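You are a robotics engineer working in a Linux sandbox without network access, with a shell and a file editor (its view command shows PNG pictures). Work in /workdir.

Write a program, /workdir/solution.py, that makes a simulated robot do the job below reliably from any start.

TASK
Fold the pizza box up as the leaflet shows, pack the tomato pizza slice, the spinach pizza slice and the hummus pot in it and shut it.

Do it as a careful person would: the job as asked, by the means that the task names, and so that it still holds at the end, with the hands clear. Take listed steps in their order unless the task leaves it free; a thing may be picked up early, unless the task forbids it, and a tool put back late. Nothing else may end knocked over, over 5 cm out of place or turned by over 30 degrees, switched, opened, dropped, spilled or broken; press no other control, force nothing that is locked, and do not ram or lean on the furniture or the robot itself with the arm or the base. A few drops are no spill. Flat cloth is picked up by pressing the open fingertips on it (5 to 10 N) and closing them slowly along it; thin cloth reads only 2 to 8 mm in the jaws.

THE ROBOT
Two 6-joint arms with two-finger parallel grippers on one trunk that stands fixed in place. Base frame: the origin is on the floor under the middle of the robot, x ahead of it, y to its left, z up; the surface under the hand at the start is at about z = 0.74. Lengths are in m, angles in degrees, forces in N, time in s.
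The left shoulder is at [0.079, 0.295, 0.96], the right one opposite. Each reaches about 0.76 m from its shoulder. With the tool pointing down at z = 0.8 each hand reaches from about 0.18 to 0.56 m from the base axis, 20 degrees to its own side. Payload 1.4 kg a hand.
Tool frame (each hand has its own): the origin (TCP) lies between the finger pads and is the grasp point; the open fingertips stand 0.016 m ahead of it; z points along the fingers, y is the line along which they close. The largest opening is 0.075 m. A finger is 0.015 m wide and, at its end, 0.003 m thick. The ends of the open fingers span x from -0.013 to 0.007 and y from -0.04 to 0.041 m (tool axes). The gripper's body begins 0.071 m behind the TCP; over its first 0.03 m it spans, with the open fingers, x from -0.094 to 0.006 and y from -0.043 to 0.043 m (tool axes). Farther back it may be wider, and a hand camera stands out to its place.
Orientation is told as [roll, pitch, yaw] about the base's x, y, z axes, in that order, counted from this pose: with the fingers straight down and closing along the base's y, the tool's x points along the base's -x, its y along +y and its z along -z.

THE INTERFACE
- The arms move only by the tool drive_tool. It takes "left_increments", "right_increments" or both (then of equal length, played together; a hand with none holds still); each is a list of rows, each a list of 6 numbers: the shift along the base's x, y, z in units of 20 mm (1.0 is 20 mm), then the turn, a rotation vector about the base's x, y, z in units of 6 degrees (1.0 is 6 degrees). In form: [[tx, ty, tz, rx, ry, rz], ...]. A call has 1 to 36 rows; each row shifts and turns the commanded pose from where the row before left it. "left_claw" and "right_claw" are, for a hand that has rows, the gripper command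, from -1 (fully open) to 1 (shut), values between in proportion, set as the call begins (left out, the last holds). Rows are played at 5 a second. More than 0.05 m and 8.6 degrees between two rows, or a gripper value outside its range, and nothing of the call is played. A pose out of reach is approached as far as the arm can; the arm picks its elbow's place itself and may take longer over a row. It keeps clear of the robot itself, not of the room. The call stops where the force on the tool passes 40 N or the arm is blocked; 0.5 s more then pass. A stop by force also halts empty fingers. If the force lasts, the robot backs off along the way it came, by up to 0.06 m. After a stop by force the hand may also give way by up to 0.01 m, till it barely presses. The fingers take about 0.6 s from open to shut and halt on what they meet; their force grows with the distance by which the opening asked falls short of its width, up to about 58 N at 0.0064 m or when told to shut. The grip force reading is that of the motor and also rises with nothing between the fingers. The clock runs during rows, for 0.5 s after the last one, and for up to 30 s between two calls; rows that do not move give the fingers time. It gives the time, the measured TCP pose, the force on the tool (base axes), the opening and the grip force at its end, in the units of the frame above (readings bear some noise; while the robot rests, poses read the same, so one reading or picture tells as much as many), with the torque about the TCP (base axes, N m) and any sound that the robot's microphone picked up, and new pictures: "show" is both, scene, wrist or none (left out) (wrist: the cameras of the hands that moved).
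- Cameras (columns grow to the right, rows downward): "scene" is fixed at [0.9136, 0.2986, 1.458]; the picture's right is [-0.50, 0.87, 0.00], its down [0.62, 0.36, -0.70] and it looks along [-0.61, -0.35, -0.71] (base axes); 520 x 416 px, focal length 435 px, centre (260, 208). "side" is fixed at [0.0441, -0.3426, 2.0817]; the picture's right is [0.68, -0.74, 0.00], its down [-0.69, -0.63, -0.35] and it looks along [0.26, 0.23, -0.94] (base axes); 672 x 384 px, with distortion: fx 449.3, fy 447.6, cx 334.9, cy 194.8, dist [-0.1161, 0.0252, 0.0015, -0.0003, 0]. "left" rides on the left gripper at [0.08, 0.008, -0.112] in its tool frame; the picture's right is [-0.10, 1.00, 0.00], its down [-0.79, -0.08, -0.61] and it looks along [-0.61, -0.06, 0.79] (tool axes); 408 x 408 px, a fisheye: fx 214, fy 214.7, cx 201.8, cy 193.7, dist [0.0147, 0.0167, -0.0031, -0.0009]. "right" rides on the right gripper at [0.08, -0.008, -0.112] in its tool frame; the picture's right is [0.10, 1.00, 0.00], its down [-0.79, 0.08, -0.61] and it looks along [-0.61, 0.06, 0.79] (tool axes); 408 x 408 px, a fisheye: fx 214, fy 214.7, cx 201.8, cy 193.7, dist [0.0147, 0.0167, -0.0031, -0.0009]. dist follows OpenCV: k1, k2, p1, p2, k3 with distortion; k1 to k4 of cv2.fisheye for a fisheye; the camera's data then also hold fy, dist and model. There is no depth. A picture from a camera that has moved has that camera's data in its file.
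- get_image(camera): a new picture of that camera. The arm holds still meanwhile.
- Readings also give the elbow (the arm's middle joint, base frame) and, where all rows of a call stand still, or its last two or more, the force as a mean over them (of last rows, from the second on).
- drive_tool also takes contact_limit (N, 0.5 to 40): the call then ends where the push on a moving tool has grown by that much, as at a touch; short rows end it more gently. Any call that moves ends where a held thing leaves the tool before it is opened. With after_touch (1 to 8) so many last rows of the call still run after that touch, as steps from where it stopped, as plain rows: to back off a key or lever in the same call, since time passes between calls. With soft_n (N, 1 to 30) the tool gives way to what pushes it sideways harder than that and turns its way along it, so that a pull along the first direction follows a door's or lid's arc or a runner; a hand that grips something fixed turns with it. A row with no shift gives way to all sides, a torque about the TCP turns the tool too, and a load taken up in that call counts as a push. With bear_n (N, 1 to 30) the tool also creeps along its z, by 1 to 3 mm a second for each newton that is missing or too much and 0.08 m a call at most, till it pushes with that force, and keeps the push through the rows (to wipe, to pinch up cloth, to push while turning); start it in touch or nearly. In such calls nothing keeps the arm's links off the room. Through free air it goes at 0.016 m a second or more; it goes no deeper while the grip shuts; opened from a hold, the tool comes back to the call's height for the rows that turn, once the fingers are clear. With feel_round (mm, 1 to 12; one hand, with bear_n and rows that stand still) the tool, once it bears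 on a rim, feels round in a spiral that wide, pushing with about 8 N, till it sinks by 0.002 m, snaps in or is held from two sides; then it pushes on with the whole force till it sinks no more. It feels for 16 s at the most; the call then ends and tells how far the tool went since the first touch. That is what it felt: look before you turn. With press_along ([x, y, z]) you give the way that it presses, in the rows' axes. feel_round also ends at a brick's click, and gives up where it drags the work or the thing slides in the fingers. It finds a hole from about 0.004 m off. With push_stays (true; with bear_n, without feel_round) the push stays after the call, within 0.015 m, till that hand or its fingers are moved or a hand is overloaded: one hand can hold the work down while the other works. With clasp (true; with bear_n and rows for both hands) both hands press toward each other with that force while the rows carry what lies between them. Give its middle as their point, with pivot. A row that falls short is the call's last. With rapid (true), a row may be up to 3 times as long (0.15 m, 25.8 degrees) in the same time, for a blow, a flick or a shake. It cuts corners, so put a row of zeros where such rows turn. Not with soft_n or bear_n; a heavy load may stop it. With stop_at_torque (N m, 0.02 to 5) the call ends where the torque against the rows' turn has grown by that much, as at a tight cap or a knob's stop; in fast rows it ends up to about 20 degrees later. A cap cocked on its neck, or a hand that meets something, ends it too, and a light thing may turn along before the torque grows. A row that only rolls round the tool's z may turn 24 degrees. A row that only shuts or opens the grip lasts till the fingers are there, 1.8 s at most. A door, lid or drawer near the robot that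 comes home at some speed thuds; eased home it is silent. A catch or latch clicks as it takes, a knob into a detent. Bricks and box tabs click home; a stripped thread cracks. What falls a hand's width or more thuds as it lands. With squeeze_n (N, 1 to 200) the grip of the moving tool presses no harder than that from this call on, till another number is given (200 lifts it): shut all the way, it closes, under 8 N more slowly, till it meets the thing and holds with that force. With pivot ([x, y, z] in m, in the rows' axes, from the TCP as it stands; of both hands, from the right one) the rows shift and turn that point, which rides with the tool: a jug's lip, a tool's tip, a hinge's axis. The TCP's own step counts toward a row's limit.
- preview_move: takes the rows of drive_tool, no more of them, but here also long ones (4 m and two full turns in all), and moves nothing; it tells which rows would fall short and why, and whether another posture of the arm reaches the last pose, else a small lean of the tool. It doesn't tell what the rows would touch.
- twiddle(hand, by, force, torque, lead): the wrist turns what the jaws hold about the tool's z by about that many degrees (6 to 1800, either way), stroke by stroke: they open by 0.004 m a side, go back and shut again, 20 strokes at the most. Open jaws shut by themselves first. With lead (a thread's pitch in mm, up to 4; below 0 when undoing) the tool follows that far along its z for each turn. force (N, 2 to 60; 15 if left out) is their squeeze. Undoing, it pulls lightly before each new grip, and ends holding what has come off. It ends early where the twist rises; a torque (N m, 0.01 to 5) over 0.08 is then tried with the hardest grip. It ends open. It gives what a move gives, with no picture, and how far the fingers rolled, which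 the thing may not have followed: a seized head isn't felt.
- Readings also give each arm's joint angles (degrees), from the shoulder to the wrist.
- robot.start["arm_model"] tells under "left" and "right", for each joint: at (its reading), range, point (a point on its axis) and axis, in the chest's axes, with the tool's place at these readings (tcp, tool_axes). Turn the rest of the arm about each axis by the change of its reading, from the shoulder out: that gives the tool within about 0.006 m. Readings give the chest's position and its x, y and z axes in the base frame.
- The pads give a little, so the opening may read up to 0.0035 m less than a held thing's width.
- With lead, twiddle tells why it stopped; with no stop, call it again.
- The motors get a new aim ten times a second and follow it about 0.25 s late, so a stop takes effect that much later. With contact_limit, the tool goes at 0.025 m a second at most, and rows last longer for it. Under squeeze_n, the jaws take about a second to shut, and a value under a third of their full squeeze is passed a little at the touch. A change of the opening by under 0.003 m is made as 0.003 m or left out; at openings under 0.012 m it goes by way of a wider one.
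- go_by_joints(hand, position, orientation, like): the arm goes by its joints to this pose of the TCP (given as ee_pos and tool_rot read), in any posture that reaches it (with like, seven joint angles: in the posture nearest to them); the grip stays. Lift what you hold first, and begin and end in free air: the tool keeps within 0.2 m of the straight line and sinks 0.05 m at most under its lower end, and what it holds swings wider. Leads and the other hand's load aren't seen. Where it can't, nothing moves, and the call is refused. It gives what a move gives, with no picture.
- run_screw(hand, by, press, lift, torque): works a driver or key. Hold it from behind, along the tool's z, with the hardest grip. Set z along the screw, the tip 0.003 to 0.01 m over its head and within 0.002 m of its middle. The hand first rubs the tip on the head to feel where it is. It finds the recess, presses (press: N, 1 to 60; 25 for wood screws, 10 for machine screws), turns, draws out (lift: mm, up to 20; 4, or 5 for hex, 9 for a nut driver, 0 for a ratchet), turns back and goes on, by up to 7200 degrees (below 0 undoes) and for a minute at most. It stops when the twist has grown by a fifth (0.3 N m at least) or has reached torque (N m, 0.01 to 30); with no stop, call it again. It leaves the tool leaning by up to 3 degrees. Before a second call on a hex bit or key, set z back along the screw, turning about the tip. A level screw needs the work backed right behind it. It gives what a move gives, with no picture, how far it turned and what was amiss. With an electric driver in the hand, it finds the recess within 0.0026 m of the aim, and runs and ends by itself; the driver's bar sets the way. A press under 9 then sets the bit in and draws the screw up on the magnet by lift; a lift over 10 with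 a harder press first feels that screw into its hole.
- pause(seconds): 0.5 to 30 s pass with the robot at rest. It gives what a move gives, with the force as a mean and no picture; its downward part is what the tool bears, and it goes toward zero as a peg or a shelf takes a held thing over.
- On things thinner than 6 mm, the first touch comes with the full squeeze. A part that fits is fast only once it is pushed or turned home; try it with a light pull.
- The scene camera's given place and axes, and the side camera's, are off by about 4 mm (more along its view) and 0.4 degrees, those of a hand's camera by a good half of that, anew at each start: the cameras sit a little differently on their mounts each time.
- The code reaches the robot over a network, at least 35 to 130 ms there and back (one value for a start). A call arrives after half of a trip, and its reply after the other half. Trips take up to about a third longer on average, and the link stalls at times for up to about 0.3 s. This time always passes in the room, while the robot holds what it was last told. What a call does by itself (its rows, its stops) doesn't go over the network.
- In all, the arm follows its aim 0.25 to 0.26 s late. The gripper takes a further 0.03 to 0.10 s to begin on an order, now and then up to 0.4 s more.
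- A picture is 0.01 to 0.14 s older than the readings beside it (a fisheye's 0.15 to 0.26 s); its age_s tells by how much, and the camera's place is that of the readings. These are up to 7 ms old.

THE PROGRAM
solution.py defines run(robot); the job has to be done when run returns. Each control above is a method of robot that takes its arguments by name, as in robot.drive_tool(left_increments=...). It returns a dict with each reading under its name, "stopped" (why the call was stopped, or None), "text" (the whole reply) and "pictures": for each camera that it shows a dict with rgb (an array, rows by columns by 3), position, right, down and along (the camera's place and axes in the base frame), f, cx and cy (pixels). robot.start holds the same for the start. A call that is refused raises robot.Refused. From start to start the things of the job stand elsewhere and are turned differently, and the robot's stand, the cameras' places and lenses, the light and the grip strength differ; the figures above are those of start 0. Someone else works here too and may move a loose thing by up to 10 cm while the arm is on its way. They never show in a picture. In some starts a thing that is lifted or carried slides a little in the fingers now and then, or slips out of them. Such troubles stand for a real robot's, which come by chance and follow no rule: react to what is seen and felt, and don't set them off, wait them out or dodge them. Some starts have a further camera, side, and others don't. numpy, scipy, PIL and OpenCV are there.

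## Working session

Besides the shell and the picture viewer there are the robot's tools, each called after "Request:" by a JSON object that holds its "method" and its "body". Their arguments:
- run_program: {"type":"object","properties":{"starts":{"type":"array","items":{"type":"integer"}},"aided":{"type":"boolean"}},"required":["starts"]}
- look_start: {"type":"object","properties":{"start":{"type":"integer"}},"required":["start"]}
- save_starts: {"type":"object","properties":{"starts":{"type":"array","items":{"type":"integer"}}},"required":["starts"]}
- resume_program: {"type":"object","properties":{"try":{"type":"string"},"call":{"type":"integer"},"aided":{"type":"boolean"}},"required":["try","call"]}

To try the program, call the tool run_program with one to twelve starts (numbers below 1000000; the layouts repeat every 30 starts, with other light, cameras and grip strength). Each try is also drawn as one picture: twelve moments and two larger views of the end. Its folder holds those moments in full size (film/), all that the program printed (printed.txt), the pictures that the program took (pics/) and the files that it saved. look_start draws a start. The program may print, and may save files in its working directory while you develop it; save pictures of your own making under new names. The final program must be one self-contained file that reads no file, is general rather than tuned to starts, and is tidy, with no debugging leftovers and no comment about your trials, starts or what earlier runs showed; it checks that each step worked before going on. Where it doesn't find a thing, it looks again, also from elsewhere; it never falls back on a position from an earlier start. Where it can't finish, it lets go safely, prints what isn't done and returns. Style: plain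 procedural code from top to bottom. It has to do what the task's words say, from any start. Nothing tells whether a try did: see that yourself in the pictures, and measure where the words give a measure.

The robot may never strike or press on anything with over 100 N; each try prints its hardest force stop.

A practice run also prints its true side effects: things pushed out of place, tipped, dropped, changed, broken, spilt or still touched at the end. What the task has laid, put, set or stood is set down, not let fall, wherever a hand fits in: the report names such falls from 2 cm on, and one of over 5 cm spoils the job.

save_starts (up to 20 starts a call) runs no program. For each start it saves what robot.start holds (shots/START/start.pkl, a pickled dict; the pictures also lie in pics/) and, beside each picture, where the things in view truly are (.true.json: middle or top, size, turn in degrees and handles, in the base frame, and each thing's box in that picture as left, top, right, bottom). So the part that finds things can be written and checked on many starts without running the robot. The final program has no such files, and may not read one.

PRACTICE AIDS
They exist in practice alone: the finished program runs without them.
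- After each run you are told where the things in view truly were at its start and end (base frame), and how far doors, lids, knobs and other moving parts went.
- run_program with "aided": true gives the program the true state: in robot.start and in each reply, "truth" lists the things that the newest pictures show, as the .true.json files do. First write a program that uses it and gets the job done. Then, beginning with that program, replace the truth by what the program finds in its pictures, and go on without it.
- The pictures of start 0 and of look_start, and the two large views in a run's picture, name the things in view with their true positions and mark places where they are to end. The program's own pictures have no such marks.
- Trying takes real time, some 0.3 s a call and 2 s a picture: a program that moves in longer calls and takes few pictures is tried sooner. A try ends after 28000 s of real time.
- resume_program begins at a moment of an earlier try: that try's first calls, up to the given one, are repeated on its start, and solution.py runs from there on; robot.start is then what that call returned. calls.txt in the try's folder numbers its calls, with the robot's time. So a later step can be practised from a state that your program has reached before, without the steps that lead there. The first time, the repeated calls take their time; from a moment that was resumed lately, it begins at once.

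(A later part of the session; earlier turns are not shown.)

```bash
cd /workdir && cat src/e_place.py src/d_see.py
```

```text
from d_see import *


# ---------------------------------------------------------------- holding the box and sliding it to where it can be worked on

TRUNK = 0.187                                          # m: the least x for any part of a hand; more when it bears down
FOLLOWS = 0.8                                          # the share of a drag under the fingertips that the blank goes along


def press_down(hand, u, v, axes, press, jaws=0):
    """Set the fingertips on a flat part of the box and bear down on it."""
    approach(hand, spot((u, v, 95), axes), jaws=jaws, squeeze_n=200)
    look(hand)
    move(hand, spot((u, v, 15), axes))
    settle(hand, spot((u, v, 15), axes), 2)
    move(hand, spot((u, v, 4.5), axes), step=0.004, push=(0, 0, 0))
    follow(hand, [spot((u, v, 4.5), axes)] * 4, (0, 0, -press / 2))
    brace(hand, (0, 0, -press))
    if np.linalg.norm(where(hand) - (u, v, 4)) > 20:
        raise Halted("the hand did not come down on the box")


def brace(hand, force):
    lean_on(hand, wrench(true_pose(hand), TIP, force))


def let_up(hand, height=100):
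    T = true_pose(hand)
    follow(hand, [T] * 4 + [raised(T, 3), raised(T, 8)])
    move(hand, lifted(T, height))


def park(hand, **options):
    goal = over_table(0.3, 0.25 if hand == "left" else -0.28, 0.98, 15)
    if np.linalg.norm(true_pose(hand)[:3, 3] - goal[:3, 3]) > 0.02:
        approach(hand, goal, 225 if world["angles"]["back"] > 20 else 130, **options)
    if world[hand]["adrift"]:
        restart_command(hand)


def hand_points(jaws):
    """Points on the outside of a hand, in the tool's frame."""
    side = np.array([(7, jaws / 2 + 3, 16), (7, jaws / 2 + 24, -55), (7, 43, -100), (-94, 43, -100), (-94, 43, -65), (-8, jaws / 2 + 3, 16)])
    points = np.vstack([*np.linspace(side, np.roll(side, 1, 0), 6, endpoint=False), (92, 20, -100), (92, 20, -125), (-44, 40, -170), (-44, 45, -220)])
    return np.vstack([points, points * [1, -1, 1]]) / 1000


def clearance(things, points):
    """How many mm these points keep from the other things and from the wall."""
    return 1000 * min(things.query(points, distance_upper_bound=0.05)[0].min(), 0.05, points[:, 1].min() - world["wall"])


# For each stage: the best place for the box (x, y, heading), a point of it that the table has to bear,
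# and the hands' hardest poses there (hand, fingertips, yaw, lean, tilt, jaws).
STATIONS = {
    "start": ((0.38, -0.135, 8), (-92, 0), [
        ("right", (-114, 0, 0), 90, 0, 0, 50), ("right", (-110, 0, 20), 90, 0, -42, 50), ("right", (-112, -35, 5), 90, 28, 0, 75),
        ("left", (0, 60, 3), 0, -35, 12, 0), ("left", (0, 60, 95), 0, -35, 12, 0)]),
    "sides": ((0.38, -0.135, 8), (-60, 50), [
        ("right", (121, 0, 0), 90, 0, 0, 62), ("right", (121, 0, 95), 90, 0, 0, 62),
        ("right", (0, 166, 0), 0, 0, 0, 62), ("right", (0, 166, 95), 0, 0, 0, 62),
        ("right", (118, -35, 5), 90, 28, 0, 75), ("right", (-91, 0, 30), 90, 0, 0, 40), ("left", (-45, 50, 3), 0, -35, 0, 0)]),
    "ears": ((0.38, -0.135, 8), (-50, 0), [
        ("right", (88, 122, 31), -75, 0, 0, 50), ("right", (88, 122, 100), -75, 0, 0, 50), ("right", (100, -122, 100), 90, 0, 0, 50),
        ("right", (-92, -111, 31), -90, 0, 0, 50), ("right", (-100, 111, 100), 100, 0, 0, 50), ("right", (77, 36, 31), 72, 0, 0, 0),
        ("left", (55, 172, 3), 0, -42, 0, 0)]),
    "front": ((0.38, -0.135, 8), (-45, 80), [
        ("left", (-10, 197, 2), 0, -30, 0, 0), ("left", (-10, 131, 4), 0, 12, 15, 0), ("left", (-10, 104, 35), 0, -40, 15, 75),
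        ("left", (-10, 68, 25), 0, 0, 15, 36), ("left", (-10, 78, 100), 0, 0, 15, 36), ("left", (-10, 110, 105), 0, 5, 15, 36),
        ("left", (0, 78, 90), -90, -8, 0, 60), ("right", (-10, -35, 3), 0, 17, 0, 0)]),
    "lid": ((0.38, -0.05, 6), (-87, -220), [
        ("right", (112, -220, 0), 90, 0, 0, 54), ("right", (112, -220, 95), 90, 0, 0, 54), ("right", (-105, -220, 18), 90, 0, -42, 42),
        ("right", (-107, -220, 0), 90, 0, 0, 42),
        ("right", (0, -309, 0), 0, 0, 0, 75), ("right", (-100, -187, 5), 90, 12, 0, 75), ("right", (-54, -304, 80), 0, 15, 30, 66),
        ("right", (-20, -57, 215), 0, -22, 30, 0), ("right", (-20, -210, 160), 0, -52, 30, 0),
        ("left", (0, -58, 3), 0, -20, 8, 0), ("left", (0, -58, 95), 0, -20, 8, 0), ("left", (0, -10, 3), 0, -27, 8, 0)]),
    "pack": ((0.38, -0.05, 6), (-70, 0), [
        ("left", (-27, -37, 5), 0, 0, 21, 55), ("left", (-27, -37, 75), 0, 0, 7, 55), ("left", (53, -4, 5), 0, 0, 23, 60),
        ("left", (53, -4, 75), 0, 0, 23, 60)]),
    "shut": ((0.38, -0.05, 6), (-70, 0), [
        ("right", (0, -272, 205), 0, 15, 0, 0), ("right", (0, -246, 87), 0, 26, 0, 0), ("right", (0, -138, 90), 0, 45, 0, 75),
        ("right", (0, -38, 48), 0, 10, 0, 75), ("left", (0, 110, 38), 0, -33, 8, 0), ("left", (0, 70, 70), 0, -20, 8, 0)]),
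}


def station_cost(stage, box, things, enough):
    """How ill a place for the box suits a stage: too near to things, the wall or the table's edge, or out of reach."""
    _, borne, poses = STATIONS[stage]
    edges, now = box_points(box), box_points(world["box"])
    short = [10 - clearance(things, edges), 1000 * (edges[:, 0].max() - world["far limit"]),
             12 - 1000 * (apply(box, mm(*borne, 0))[0] - world["near edge"]),
             min(6, clearance(things, now)) - clearance(things, np.vstack([box_points(T) for T in between(world["box"], box, 0.02, 6)]))]
    cost = (np.maximum(0, short) ** 2).sum() / 2
    for hand, point, yaw, lean, tilt, jaws in poses:
        if cost < enough:
            T = spot(point, facing(yaw, lean, tilt), frame=box)
            points = apply(T, hand_points(jaws))
            cost += max(0, 10 - clearance(things, points), 1000 * (TRUNK - points[points[:, 2] < 0.88, 0].min(initial=1)) + 30 * (point[2] < 4)) ** 2 / 2
            cost += min(100, max(0, 4 - joint_room(hand, T)) ** 2)
    return cost


def choose_station(stage):
    """The place for the box that suits a stage best; where it stands, unless another is clearly better."""
    best, things, scale = STATIONS[stage][0], obstacles(), (0.025, 0.035, 7)
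    spins = np.arange(-6, 5) * 4.0 if wall_stands() else heading(world["box"]) - best[2]
    steps = np.stack(np.meshgrid(np.arange(-6, 10) * 0.01, np.arange(-12, 10) * 0.0125, spins), -1).reshape(-1, 3)
    chosen = world["box"]
    steps = np.vstack([steps, np.r_[chosen[:2, 3], heading(chosen)] - best])
    costs = ((steps / scale)[:, :2 + wall_stands()] ** 2).sum(1)
    least = 0.8 * costs[-1] + station_cost(stage, chosen, things, np.inf) - 3
    for k in np.argsort(costs):
        if costs[k] < least:
            x, y, angle = best + steps[k]
            box = pose([x, y, TABLE], turn([0, 0, angle]))
            cost = costs[k] + station_cost(stage, box, things, least - costs[k])
            if cost < least:
                chosen, least = box, cost
    return chosen


def wall_stands():
    return world["angles"]["near side"] > 70


def carry_box(goal):
    """Pinch the near side wall and take the box to another place."""
    def at(z):
        return spot((-91.5 - 36 * cosd(world["angles"]["near side"]), 0, z), facing(90))

    approach("right", at(90), jaws=40, squeeze_n=200)
    look("right")
    move("right", at(31), step=0.01)
    settle("right", at(30), 2)
    follow("right", [at(30)] * 5, jaws=0, squeeze_n=40)
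    grip = inverse(world["box"]) @ true_pose("right")
    try:
        follow("right", [T @ grip for T in between(world["box"], goal, 0.008, 2.5)])
        settle("right", goal @ grip, 2)
    finally:
        world["box"] = level(true_pose("right") @ inverse(grip))
    stay("right", 3, jaws=40, squeeze_n=200)
    move("right", lifted(true_pose("right"), 110))
    look("right", shift=0.008)


def slide_blank(goal):
    """Slide the flat blank along under the fingertips; it follows them only in part, and does not turn."""
    press_down("right", -20, -25, facing(0, 0, 12), 8)
    T, way = true_pose("right"), (goal - world["box"])[:3, 3]
    follow("right", between(T, pose(way / FOLLOWS) @ T, 0.003), 3.3 * unit(way) @ world["box"][:3, :3] - [0, 0, 8], fade=1)
    world["box"] = level(pose((true_pose("right") - T)[:3, 3] * FOLLOWS) @ world["box"])
    let_up("right", 130)
    look("right", shift=0.005 + 0.3 * np.linalg.norm(way))


def place_box(stage):
    for _ in range(4):
        goal = choose_station(stage)
        if np.linalg.norm(pose_error(goal, world["box"]) * [1, 1, 1, 0.2, 0.2, 0.2]) < 0.008:
            break
        park("left")
        (carry_box if wall_stands() else slide_blank)(goal)
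from c_arm import *


# ---------------------------------------------------------------- looking

JOINT_DOUBT = np.array([0.3, 0.5, 0.5, 0.8, 0.8, 0.8])     # degrees by which a joint's offset may change between looks
LOOKOUTS = ((0.36, 0.33, 20, -10), (0.47, 0.12, 28, -10), (0.36, 0.0, 10, -10), (0.26, 0.17, 0, 0), (0.52, 0.0, 35, -25))
CELLS = np.stack(np.meshgrid(np.arange(0.15, 0.8, 0.01), np.arange(0.06, 0.5, 0.01), TABLE + np.arange(0.005, 0.1, 0.015), indexing="ij"), -1)


def view_of(camera, picture, doubt=1.0):
    if camera in HANDS:
        T, J = forward(camera, true_joints(camera))
        J = J * np.repeat([np.pi / 180, 1], 3)[:, None] * JOINT_DOUBT * doubt
        view = make_view(picture, T @ world[camera]["mount"], T[:3, 3], J @ J.T + np.diag(np.repeat([0.001, 0.1], 3)) ** 2)
        return dict(view, camera=camera, joints=true_joints(camera))
    T = world["cameras"].get(camera, camera_pose(picture))
    spread = [0.001, 0.06] if camera in world["cameras"] else [0.004, 0.35]
    return dict(make_view(picture, T, T[:3, 3], np.diag(np.repeat(spread, 3)) ** 2), camera=camera)


def take_view(camera, doubt=1.0):
    return view_of(camera, world["robot"].get_image(camera=camera)["pictures"][camera], doubt)


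def adopt(view):
    """Keep what a fit has shown about a camera's place."""
    if view["camera"] in HANDS:
        correct(view["camera"], view["pose"] @ inverse(world[view["camera"]]["mount"]), view["joints"])
    else:
        world["cameras"].setdefault(view["camera"], view["pose"])


def level(T):
    return pose([*T[:2, 3], TABLE], turn([0, 0, heading(T)]))


def heading(T):
    return np.degrees(np.arctan2(T[1, 0], T[0, 0]))


def expect(name, angle, doubt):
    """Note the angle that a crease should have now, for the next look to check."""
    world["angles"][name], world["doubts"][name], world["play"][name] = float(angle), doubt, 2.0


def track(**angles):
    """Note the angles that the hands hold these creases at, so nearly that the next look only has to adjust them."""
    for name, angle in angles.items():
        world["angles"][name], world["play"][name] = float(angle), 1.5 if name == "back" else 4.0
        world["doubts"].pop(name, None)


def best_angles(views, box, angles, name):
    """Try all angles of a crease that is in doubt; those of the front and back walls go together with the bend above."""
    def rated(tries, index, reach):
        surprise = np.array([sum((one[key] - world["angles"][key]) ** 2 for key in one) for one in tries]) / world["doubts"][name] ** 2
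        return scan_angles(views, box, [{**angles, **one} for one in tries], index, reach) - np.minimum(4, surprise / 2)

    def refined(one):
        spread = {**dict.fromkeys(HINGES, 0.1), **dict.fromkeys(one, 6.0)}
        found = fit_box([dict(view) for view in views], box, {**angles, **one}, [1e-4] * 3 + [0.01] * 3, spread, (8, 6, 4, 2))[1]
        return {key: found[key] for key in one}

    index = EDGES[edges_moved_by([name]) & ~edges_moved_by({"flap"} & set(world["doubts"]) - {name})]
    if name not in ("front", "back"):
        tries = [{name: angle} for angle in np.arange(-60 if "ear" in name else 0, 150, 2.0)]
        return tries[np.argmax(np.convolve(np.pad(rated(tries, index, 1.5), 1, "edge"), [1, 2, 1], "valid"))]
    best = []
    for walls in np.arange(0, 108, 3.0).reshape(-1, 4):
        tries = [{"front": wall, "top": bend / 2, "inner": bend / 2} if name == "front" else {"back": wall, "lid": bend / 2}
                 for wall in walls[walls < 97] for bend in np.arange(0, 196, 6.0)]
        best.append(refined(tries[np.argmax(rated(tries, index[::2], 3.0))]))
    return best[np.argmax(rated(best, index, 1.5))]


def fit_state(views, box, shift):
    """The box's pose and angles that fit the views best, and the share of its edges that are found with them."""
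    angles, doubts = dict(world["angles"]), world["doubts"]
    box_spread = [shift, shift, 0.0002, 0.1, 0.1, shift * 300]
    sure = EDGES[~edges_moved_by(doubts)]
    box, angles, _ = fit_box(views, box, angles, box_spread, world["play"], (14, 9, 6, 4), sure)
    scanned = [name for name in HINGES if name in doubts and name not in ("top", "inner")]
    for name in scanned * min(len(scanned), 2):
        angles.update(best_angles(views, box, angles, name))
    box, angles, _ = fit_box(views, box, angles, box_spread, {**world["play"], **dict.fromkeys(doubts, 6.0)}, (4, 3, 2))
    found, due = edge_support(views, box, angles)
    return box, angles, found.sum() / (due.sum() + 10)


def look(*cameras, shift=0.002):
    """Take pictures and bring up to date where the box and the hands are; search if the box is not where it was."""
    views = [take_view(camera) for camera in cameras]
    given = [view["pose"] for view in views]
    box, angles, share = fit_state(views, world["box"], shift)
    if share < 0.56:
        others = [dict(view, pose=T) for view, T in zip(views, given)]
        others += [take_view(camera) for camera in world["cameras"] if camera not in cameras]
        again = fit_state(others, search_box(others, world["box"], world["angles"], 0.14, 30), 0.01)
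        if again[2] > share:
            views, (box, angles, share) = others, again
    world["share"] = share
    if share < 0.45:
        raise Halted("the box was not seen")
    moved = np.linalg.norm(box[:2, 3] - world["box"][:2, 3])
    world.update(box=level(box), angles=angles, doubts={})
    for view in views:
        adopt(view)
    if moved > 0.03 + shift:
        raise Halted("the box has been moved")
    return views


def calibrate_mount(hand, reply):
    """Measure a hand camera's place from a picture of its open fingers, and keep the clearest result."""
    arm, picture = world[hand], reply["pictures"][hand]
    given = inverse(read_pose(reply, hand)) @ camera_pose(picture)
    mount, share = fit_mount(picture, given, 1 if hand == "right" else -1)
    if share > arm.get("mount share", -1):
        arm["mount"], arm["mount share"] = mount if share > 0.5 else given, share


def over_table(x, y, z, tilt=0, yaw=0):
    return pose([x, y, z], turn([0, 0, yaw]) @ facing(tilt=tilt))


def find_blank():
    """Find the flat blank with all cameras, and with it where each camera truly is. Gives the views."""
    for x, y in ((0.29, 0.0), (0.25, 0.12), (0.33, -0.06)):
        move("right", over_table(x, -0.24 - y / 2, 0.97, 10), jaws=WIDEST, step=0.035)
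        move("left", over_table(x, 0.13 + y, 0.97, 10), jaws=WIDEST, step=0.035)
        world["cameras"] = {}
        fixed = [take_view(camera) for camera in world["robot"].start["pictures"] if camera not in HANDS]
        box = search_box(fixed, pose([0.44, -0.12, TABLE]), world["angles"], 0.28, 180)
        views = list(fixed)
        for hand in HANDS:
            reply = dict(world["reply"], **world["robot"].get_image(camera=hand))
            calibrate_mount(hand, reply)
            view = view_of(hand, reply["pictures"][hand], 3.0)
            view["pose"] = box @ inverse(search_box([view], box, world["angles"], 0.06, 8)) @ view["pose"]
            fit_box([view], box, world["angles"], [1e-4] * 3 + [0.01] * 3, world["play"], (14, 9, 6, 4))
            views.append(view)
        box, _, share = fit_state(views, box, 0.02)
        if share > 0.6:
            world["box"] = level(box)
            for view in views:
                adopt(view)
            return views
    raise NotDone("the box's blank was not found")


def table_end(views, axis, places, across):
    """Where along x or y, among these places, the pale table begins."""
    points = np.full((len(places), len(across), 3), TABLE)
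    points[..., axis], points[..., 1 - axis] = places[:, None], across
    step, score = np.eye(3)[axis] * 0.008, 0
    for view in views:
        pale = 1 - ramp(view["brown"], 0.15, 0.3)
        score = score + (seen_at(view, pale * view["free"], points + step) * seen_at(view, 1 - pale, points - step)).mean(1)
    score = np.convolve(score, [1, 2, 3, 2, 1], "same") / 9
    return places[score.argmax()] if score.max() > 0.25 else places[0]


def box_points(box):
    """Points along the edges of the box as it is folded now, if it stood at this place."""
    panels = placed_panels(box, world["angles"])[EDGE_PANEL[::2]]
    return np.einsum("nij,nj->ni", panels[:, :3, :3], EDGE_POINT[::2]) + panels[:, :3, 3]


def food_rim(name, T, margin=0.0):
    """Points round the top and the bottom of a piece."""
    size = FOOD_SIZE[name]
    corners = np.sign(RING[3::6]) * (size / 2 + margin)
    rim = RING * (size[0] / 2 + margin) if name == POT else np.linspace(corners, np.roll(corners, 1, 0), 20).reshape(-1, 3)
    return apply(T, np.vstack([rim, rim - [0, 0, size[2]]]))


def carve(view):
    """Strike out of the map of other things all cells through which a view shows the table, the blank or the food."""
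    shapes = [apply(T, np.c_[outline, np.zeros(len(outline))])
              for T, (_, _, _, outline) in zip(placed_panels(world["box"], world["angles"]), PANELS.values())]
    known = np.zeros(view["brown"].shape, np.uint8)
    for shape in shapes + [food_rim(name, T, 0.008) for name, T in world["food"].items()]:
        rim = np.linspace(shape, np.roll(shape, 1, 0), 6).reshape(-1, 3)
        pixels = project(view["picture"], apply(inverse(view["pose"]), rim))
        cv2.fillConvexPoly(known, cv2.convexHull(pixels.round().astype(np.int32)), 1)
    clear = view["free"] * np.maximum(cv2.dilate(known, np.ones((5, 5), np.uint8)), view["brown"] < 0.27)
    world["taken"] &= seen_at(view, clear.astype(np.float32), CELLS) < 0.5


def obstacles(without=None):
    """A search tree of points on the things on the table: all but the box, or all but one piece of food."""
    taken = np.logical_or.accumulate(world["taken"][..., ::-1], 2)[..., ::-1] & world["taken"][..., :1]
    points = [CELLS[cv2.morphologyEx(taken.astype(np.uint8), cv2.MORPH_OPEN, np.ones((2, 2), np.uint8), anchor=(0, 0)) > 0], [[0, 0, 0]]]
    points += [food_rim(name, T, margin) for name, T in world["food"].items() if name != without for margin in (0, -0.012)]
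    if without:
        points += [box_points(world["box"])] + [food_rim(name, world["box"] @ T) for name, T in world["packed"].items()]
    return cKDTree(np.vstack(points))


def in_box(T):
    return (np.abs(apply(inverse(world["box"]), T[:3, 3])[:2]) < (0.091, 0.081)).all()


def find_food(name, views, near=pose([0.5, 0.12, TABLE]), reach=0.34):
    """Search the table, or the neighbourhood of a place, for a piece of food. Gives whether it showed clearly."""
    T = level(near) @ pose([0, 0, FOOD_SIZE[name][2] + CARD * (reach < 0.2 and in_box(near))])
    T, score = search_food(views, name, T, reach, 180 if reach > 0.05 else 15)
    if score > 0.55:
        world["food"][name] = T
    return score > 0.55


def survey():
    """Find the blank, the food, the table's ends and what else stands on it."""
    world.update(angles=dict.fromkeys(HINGES, 0.0), play=dict.fromkeys(HINGES, 0.2), doubts={}, food={}, packed={}, box=np.eye(4))
    for hand in HANDS:
        calibrate_mount(hand, world["robot"].start)
    views = find_blank()
    for x, y, tilt, yaw in LOOKOUTS[:2]:
        move("left", over_table(x, y, 0.98, tilt, yaw), step=0.035)
        views += look("left")[:1]
    for name in FOOD_SIZE:
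        find_food(name, [view for view in views if view["camera"] != "right"])
    world["near edge"] = table_end(views, 0, np.arange(0.08, 0.45, 0.002), np.arange(-0.45, 0.3, 0.01))
    world["wall"] = table_end(views, 1, np.arange(-0.8, -0.3, 0.002), world["near edge"] + np.arange(0.02, 0.35, 0.01))
    world["far limit"] = box_points(world["box"])[:, 0].max() + 0.03
    world["taken"] = CELLS[..., 0] > world["near edge"] + 0.015
    for view in views:
        if view["camera"] in HANDS:
            carve(view)
    return views
```

```bash
cd /workdir && cat src/f_fold.py
```

```text
from e_place import *


# ---------------------------------------------------------------- folding the box

SIDES, WINGS = ("near side", "far side"), ("far wing", "near wing")
EARS = ("far back ear", "near back ear", "near front ear", "far front ear")
LATCHED = {"top": 82.0, "inner": 97.0, **dict.fromkeys(("front", *SIDES, *EARS[2:]), 89.5)}
STARTED = 9                                            # degrees from which a finger can push a panel up by its edge


def ray(angle):
    return np.array([cosd(angle), sind(angle)])


def sprung_back(angle):
    return max(0.0, 0.64 * (angle - 17))


def crease_frame(name, along):
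    """In the box's frame: x runs out over the flat panel and y along its crease. Also the panel's length and width (mm)."""
    _, point, axis, outline = PANELS[name]
    C = pose(point + np.abs(axis) * along / 1000, np.stack([np.cross([0, 0, 1.0], axis), -axis, [0, 0, 1]], 1))
    length, width = np.ptp(outline @ C[:2, :2], axis=0) * 1000
    return C, length - 2.8 * (name == "inner"), width


def first_lift(name, along):
    """Start a flat panel: pinch it from its crease to its edge, and roll the hand over the finger on the crease."""
    C, length, _ = crease_frame(name, along)
    axes = turn(2.3 * C[:3, 1]) @ facing(90 * abs(C[0, 0]))
    inner, wide = -np.sign(axes[:, 1] @ C[:3, 0]), length + 13

    def at(z, jaws=wide):
        return spot(apply(C, mm(-2, 0, z + 1.3)) * 1000, axes, (0, inner * jaws / 2, 16))

    approach("right", at(25), jaws=wide, squeeze_n=200)
    look("right")
    move("right", at(8), step=0.01)
    settle("right", at(8))
    move("right", at(0), step=0.003, push=(0, 0, 0))
    follow("right", [at(0)] * 3, (0, 0, -12))
    follow("right", [at(0, wide - 11 * min(1, k / 4)) for k in range(7)], (0, 0, -12), jaws=0, squeeze_n=9)
    T = true_pose("right")
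    follow("right", [T] * 4, (0, 0, -24))
    follow("right", [T] * 2, (0, 0, -24), jaws=0, squeeze_n=17)
    T = inverse(world["box"]) @ true_pose("right")
    pivot, angle = apply(T, mm(0, inner * opening("right") / 2, 16)) * 1000, 0
    while angle < 42 and opening("right") > 0.6 * length:
        finger = (0, inner * opening("right") / 2, 16)
        follow("right", [spot(pivot, turn(-C[:3, 1] * (angle + k)) @ T[:3, :3], finger) for k in (2, 4, 6)],
               (0, 0, -24 + 0.3 * max(0, angle - 12)), finger)
        angle += 6
    world["angles"][name] += sprung_back(angle - 6 * (opening("right") < 0.6 * length))
    world["play"][name] = 1.0
    T = true_pose("right")
    follow("right", [T] * 3 + [raised(T, z) for z in (2, 4, 6)], jaws=opening("right") + 8, squeeze_n=200)
    play("right", [world["right"]["command"]] * 2, WIDEST)
    move("right", T @ pose([0, 0, -0.045]), at(70))


def sweep(name, along, axes, top):
    """With the outer finger, push a started panel over to an angle from which it springs back to where it belongs."""
    C, length, width = crease_frame(name, along)
    finger = (7 * (abs(axes[2, 0]) > 0.1), np.sign(axes[:, 1] @ C[:3, 0]) * WIDEST / 2, 16)
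    axes, start, bias = turn(4 * C[:3, 1]) @ axes, world["angles"][name], 0.0
    edge = length * ray(start) + 1.3 * ray(start - 90)
    lap = min(14.0, edge[1])                           # how far the fingertip reaches down past the edge
    grip = min(3.8, 1.5 + 2.5 * cosd(start))

    def at(out, up):
        return spot(apply(C, mm(out + bias, 0, up)) * 1000, axes, finger)

    def here():
        return apply(inverse(C), where("right", finger) / 1000)[::2] * 1000 - [bias, 0]

    def state():
        """The panel's angle as the fingertip tells it, and how far from the crease that bears on it."""
        out, up = here()
        if out > 1.3:
            return np.degrees(np.arctan2(up + lap, out) + 1.3 / length), np.clip(up if out < 8 else length, length - lap - 6, length - lap)
        return np.degrees(np.arctan2(up, out) + 1.3 / np.hypot(out, up)), np.hypot(out, up)

    def place(angle, lever):
        return 1.3 * ray(angle - 90) + (length * ray(angle) - [0, lap] if angle < 90 else lever * ray(angle))

    def force(angle, lever, extra):
        moment = 0.88 * width * ramp(angle - start, -4, 17 + 0.56 * start) + 150 * (name in SIDES) * ramp(angle, 133, 142)
        if angle >= 90:
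            return (moment / lever + extra) * ray(angle + 90) - ray(angle) * np.clip(1 + 0.4 * (lever - length + 10), 0.5, 3)
        inward = max(moment / length / max(sind(angle), 0.85), grip * (angle < 60)) + extra * sind(angle)
        return np.array([-1, np.clip(((moment / length + extra) / inward - sind(angle)) / max(cosd(angle), 0.5), -0.3, 0.3)]) * inward

    def go(places, forces, fade):
        follow("right", [at(*p) for p in places], np.array(forces) @ C[:3, [0, 2]].T, finger, fade=fade)

    touch = edge - [0, lap]
    approach("right", at(edge[0] + 9, 70), jaws=WIDEST, squeeze_n=200)
    look("right")
    move("right", at(*touch + [9, 1]), step=0.01)
    settle("right", at(*touch + [9, 0]), 2)
    expect(name, start, 90)
    go([touch + [max(0, 9 - 3 * k), 0] for k in range(8)], [(-grip * ramp(k, 2, 5), 0) for k in range(8)], 1)
    if start < 35:
        bias = np.clip(here()[0] - edge[0], -6, 3)
    extra = 0.8
    for _ in range(40):
        angle, lever = state()
        if angle > top - 2 or extra > 4.4:
            break
        step = np.clip(0.6 * (top - angle), 4, 11)
        angles = angle + step * np.array([0.33, 0.67, 1])
        go([place(a, lever) for a in angles], [force(a, lever, extra) for a in angles], 2)
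        extra = np.clip(0.95 * extra + 0.07 * (0.8 * step - state()[0] + angle), -2, 4.5)
    angle, lever = state()
    angles = np.linspace(angle, max(sprung_back(angle) - 2, 60), 7)[1:]
    go([place(a, lever) for a in angles], [force(a, lever, 0) * share for a, share in zip(angles, np.linspace(0.6, 0, 6))], 1)
    (out, up), bias = place(angles[-1], lever), 0.0
    move("right", at(out + 12, up + 6), at(out + 14, 90), step=0.01)
    expect(name, sprung_back(angle), 25)


def raise_side(name, stage, lifts, hold, tilt):
    if world["angles"][name] < 84 or min(world["angles"][panel] for panel in lifts) < STARTED:
        place_box(stage)
    for panel in lifts:
        if world["angles"][panel] < STARTED:
            park("left")
            first_lift(panel, 0)
    if STARTED <= world["angles"][name] < 84:
        approach("right", spot((-110 if "near" in name else 110, -100, 110), facing(90, 28)))
        press_down("left", *hold, facing(0, -35, tilt), 25)
        sweep(name, -35, facing(90, 28), 155 if world["angles"][name] < 60 else 162)
        for end in ("front", "back"):
            expect(name.replace("side", end + " ear"), -20, 25)
        look("right")
        let_up("left")
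    return world["angles"][name] >= 84 and min(world["angles"][panel] for panel in lifts) >= STARTED


def raise_near_side():
    return raise_side("near side", "start", ["near side"], (0, 60), 12)


def raise_far_side():
    return raise_side("far side", "sides", ["far side", "inner"], (-45, 50), 0)


def twist_ear(name):
    """Pinch an ear from above and turn it in about its crease."""
    out, ahead = 1 if "far" in name else -1, 1 if "front" in name else -1
    lever, side = 44 if out > 0 else 33, PANELS[name][0]

    def at(angle, z, aside=0.0):
        way = ahead * (90 + out * angle)
        return spot((out * (91.5 + aside) + lever * cosd(way), ahead * 78.3 + lever * sind(way), z), facing(way - 180 * (out > 0)))

    start = next((a for a in np.arange(max(world["angles"][name], -25), 90, 3) if joint_room("right", at(a, 60)) > 4), 90)
    aside = 36 * cosd(world["angles"][side]) + lever * sind(start - world["angles"][name]) / max(cosd(start), 0.5)
    approach("right", at(start, 68, aside), jaws=50, squeeze_n=200)
    look("right")
    move("right", at(start, 32, aside), step=0.01)
    settle("right", at(start, 31, aside), 2)
    expect(name, start, 90)
    follow("right", [at(start, 31, aside * share) for share in (1, 1, 1, 0.7, 0.4, 0, 0)], jaws=0, squeeze_n=16)
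    for a, b in ((start, 110), (110, 162), (162, 92)):
        follow("right", [at(angle, 31) for angle in np.linspace(a, b, int(abs(b - a) / 7) + 2)[1:]])
    follow("right", [at(92, 31)] * 3, jaws=20, squeeze_n=200)
    move("right", at(92, 100))
    expect(name, 84, 25)
    look("right", shift=0.005)


def fold_ears():
    place_box("ears")
    approach("right", spot((0, -130, 120), facing(45)))
    press_down("left", 55, 172, facing(0, -42), 16)
    for name in EARS:
        if world["angles"][name] < 74:
            twist_ear(name)
    approach("right", spot((-10, -35, 110), facing(0, 17)))
    let_up("left")
    world["angles"].update(inner=10.0, top=-2.0)
    return min(world["angles"][name] for name in EARS) >= 74


def wall_top(angle):
    """Where the front wall's upper crease is (v, z) at this angle of the wall."""
    return np.array([81.5, 1.3]) + 49.1 * ray(angle)


def front_bend():
    """How far the inner wall is turned over against the front wall."""
    return world["angles"]["top"] + world["angles"]["inner"]


def expect_front(wall, bend):
    for name, angle in (("front", wall), ("top", bend / 2), ("inner", bend / 2)):
        expect(name, angle, 20)


def scoop():
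    """Get the fingertips under the inner wall's edge and lift the whole front of the blank."""
    def at(v, z):
        return spot((-10, v, z), facing(0, -30))

    approach("left", at(196, 30), jaws=0, squeeze_n=200)
    look("left")
    move("left", at(196, 5), step=0.008)
    settle("left", at(196, 3), 2)
    expect_front(38, 22)
    for way in ([(196, 3, 0, 0), (183, 2.5, -1, 0), (179, 15, -1.5, 0), (174, 29, -2, 0), (168, 39.5, -2.3, 0)],
                [(168, 39.5, -2, 0), (152, 56, -2.5, 0), (130, 70, -2.5, 0), (105, 79, -2.5, -0.5), (85, 81, -2.5, -1)]):
        extra = np.zeros(3)
        for rows in stretches(way, 4):
            extra = steer("left", [at(*row[:2]) for row in rows], np.c_[np.zeros(4), rows[:, 2:]], extra=extra)
    follow("left", [at(*row) for row in np.linspace((95, 84), (150, 100), 5)])
    move("left", spot((-30, 120, 125), facing(0, -5, 15)))
    look("left", "right")


def prebend(short):
    """Clamp the inner wall and the wall's top, so many mm short of the front wall, and bend them over against that."""
    def at(wall, slope, back=0):
        return spot((-10 - 0.27 * back, *(wall_top(wall) + (short + back) * ray(slope))), facing(0, slope - 90, 15))

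    def now():
        return world["angles"]["front"], world["angles"]["front"] + front_bend()

    approach("left", at(*now(), 70), jaws=36, squeeze_n=200)
    look("left")
    wall, slope = now()
    move("left", at(wall, slope), step=0.01)
    settle("left", at(wall, slope))
    expect_front(23, 70)
    peek("left", "in")
    follow("left", [at(wall, slope)] * 5, jaws=0)
    peek("left", "clamped")
    way = [(wall, slope, 2), (0.6 * wall, 0.6 * slope + 40, 6), (0.25 * wall, 100, 9), (2, 112, 11), (2, 117, 12), (12, 108, 3), (27, 98, -1)]
    for rows in stretches(way, 5):
        if where("left")[2] < wall_top(wall)[1] + short + 16:
            follow("left", [at(*row[:2]) for row in rows], [(0, *(row[2] * ray(row[0] - 90))) for row in rows])
            peek("left", f"{rows[-1, :2]}")
    stay("left", 3, jaws=36)
    move("left", true_pose("left") @ pose([0, 0, -0.07]), spot((-30, 120, 125), facing(0, -5, 15)))
    look("left", "right")


def roll():
    """With the outer finger, stand the front wall up; with the other, turn the inner wall down and squeeze it home."""
    def at(v, z, lean, jaws):
        return spot((-10, v, z), facing(0, -lean, 15), (0, jaws / 2, 16))

    def behind(wall):
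        return wall_top(wall) - 11 * ray(wall) + (1.3 + 8 * sind(max(0, 50 - wall))) * ray(wall - 90)

    def astride(bend):
        """One fingertip behind the standing wall, the other on the inner wall: place, lean, opening and the push needed."""
        v, z = wall_top(88) + 6.8 * ray(88 + min(0.72 * bend, 92)) + 33 * ray(88 + bend) + 1.3 * ray(bend)
        low, load = min(z, np.interp(bend, [60, 110], [38, 33])), ramp(bend - bent, 0, 55)
        return 85, low, np.degrees(np.arctan2(z - low, 85 - v)), np.hypot(z - low, 85 - v), 3.2 * load - 4.4, -6 * load

    start, bent = world["angles"]["front"], min(front_bend(), 85)
    first = astride(max(bent - 12, 50))
    approach("left", at(*behind(start) + [55, 58], 40, WIDEST), jaws=WIDEST, squeeze_n=200)
    look("left")
    move("left", at(*behind(start) + [10, -2], 40, WIDEST), step=0.01)
    expect_front(50, 95)
    way = [(*behind(start) + [10, -2], 40, WIDEST, 0, 0)]
    way += [(*behind(wall), np.interp(wall, [start, 88], [40, first[2]]), WIDEST, *ray(wall + 90) * np.interp(wall, [start, 75, 88], [0.5, 4, 4.4]))
            for wall in np.linspace(start, 88, 6)[1:]]
    way += [(*first[:3], jaws, *first[4:]) for jaws in np.linspace(WIDEST, first[3], 4)[1:]]
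    way += [astride(bend) for bend in np.linspace(max(bent - 12, 50), 128, 6)[1:]] + [(85, z, 0, 36, -1, -7) for z in (20, 11, 10)]
    extra = np.zeros(3)
    for rows in stretches(way, 4):
        finger = (0, rows[-1, 3] / 2, 16)
        extra = 0.7 * steer("left", [at(*row[:4]) for row in rows], np.c_[np.zeros(4), rows[:, 4:]], finger, extra, 0.35, jaws=rows[-1, 3])
        peek("left", f"{rows[-1, :4].round()}", finger)
        if where("left", finger)[2] > rows[-1, 1] + 16:
            break
    height = where("left")[2]
    for squeeze in (15, 26, 36, 46, 58):
        if height < 25 and opening("left") > 11:
            follow("left", [spot((-10, 76, height), facing(tilt=15))] * 6, jaws=0, squeeze_n=squeeze)
            peek("left", f"squeeze {squeeze}")
    home = height < 25 and 5 < opening("left") < 11
    for squeeze in (26, 20, 15, 11) if home else ():
        follow("left", [spot((-10, 77, where("left")[2]), facing(tilt=15))] * 5, (0, 0, -13), jaws=0, squeeze_n=squeeze)
        peek("left", f"ease {squeeze}")
    stay("left", 4, jaws=36 if home else WIDEST, squeeze_n=200)
    move("left", raised(true_pose("left"), 75) @ pose([0, 0, -0.015]))
    return home


def seat():
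    """Press the front wall's top down so that the tabs go into their slots."""
    def at(z):
        return spot((0, 78, z), facing(-90, -8))

    approach("left", at(95), jaws=60, squeeze_n=200)
    look("left")
    move("left", at(61), step=0.01)
    settle("left", at(60))
    move("left", at(54), step=0.003, push=(0, 0, 0))
    for press in (7, 14, 21):
        follow("left", [at(53)] * 4, (0, 0, -press))
        peek("left", f"press {press}")
    let_up("left", 110)
    look("left")


def fold_front():
    if front_bend() < 165:
        place_box("front")
        approach("left", spot((0, 190, 110), facing(0, -30)))
        press_down("right", -10, -35, facing(0, 17), 22)
        if world["angles"]["front"] < 15:
            scoop()
        short = 3.5
        for _ in range(3):
            before = front_bend()
            if before < 58 and world["angles"]["front"] + before > 30:
                prebend(short)
                short += 3 if front_bend() < before + 10 else -2.5
        world["heard"] = ""
        if front_bend() >= 50 and roll():
            world["angles"].update(LATCHED)
            world["doubts"] = {}
        else:
            look("left", "right")
        let_up("right")
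    if front_bend() >= 165:
        park("right")
        seat()
    if world["heard"].count("click") >= 2:
        world["angles"].update(LATCHED)
        world["play"].update(dict.fromkeys(LATCHED, 0.05))
    return front_bend() >= 165 and world["heard"].count("click") >= 2


def raise_lid_parts():
    place_box("lid")
    for name, along in (("far wing", -220), ("near wing", -220), ("flap", 0)):
        if world["angles"][name] < STARTED:
            park("left")
            first_lift(name, along)
    approach("right", spot((60, -260, 110), facing(90, 12)))
    press_down("left", 0, -58, facing(0, -20, 8), 23)
    for name, pull in zip(WINGS, (2.5, -2.5)):
        if STARTED <= world["angles"][name] < 84:
            brace("left", (pull, 0, -23))
            sweep(name, -187, facing(90, 12), 165)
            look("right")
    if STARTED <= world["angles"]["flap"] < 32:
        brace("left", (0, -2, -23))
        sweep("flap", 0, facing(), 100)
        look("right")
    let_up("left")
    return min(world["angles"][name] for name in WINGS) >= 84 and world["angles"]["flap"] >= 32


def raise_back():
    """Take the lid by its flap and swing it up, taut, so that the back wall folds; then bend the flap in."""
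    crease = (0, 0, 30)

    def at(angle, lean, back=0):
        return spot((-20, -81.5 - 202.7 * cosd(angle), 1.3 + 202.7 * sind(angle)), facing(0, lean, 30), (0, 0, 30 + back))

    start = world["angles"]["back"] + 0.76 * world["angles"]["lid"]
    lean = np.interp(start, [0, 45], [15, -5])
    approach("right", at(start, lean, 80), 105 + 3 * start, jaws=66, squeeze_n=200)
    look("right")
    move("right", at(start, lean, 2), step=0.01)
    settle("right", at(start, lean, 1), 2)
    follow("right", [at(start, lean)] * 8, jaws=0, squeeze_n=30)
    for name, angle in (("back", 40), ("lid", 2), ("flap", 45)):
        expect(name, angle, 15)
    way = [(start, lean, 4, 0)] + [row for row in [(20, 8, 4, 0.6), (45, -2, 4, 0.9), (70, -12, 4, 1)] if row[0] > start + 5]
    for rows in stretches(way + [(97, -22, 4, 1.2), (97, -22, 4, 1.2), (70, -28, 2, 0), (48, -52, 2, -1), (48, -25, 1, -0.5), (48, -5, 0, 0)], 9):
        if opening("right") > 1.2:
            follow("right", [at(*row[:2]) for row in rows], [(0, *(pull * ray(180 - a) + lift * ray(90 - a))) for a, _, pull, lift in rows], crease)
    stay("right", 3, jaws=60, squeeze_n=200)
    move("right", true_pose("right") @ pose([0, 0, -0.06]))
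    look("right")


def stand_back():
    place_box("lid")
    press_down("left", 0, -10, facing(0, -27, 8), 18)
    raise_back()
    let_up("left")
    return world["angles"]["back"] >= 28
```

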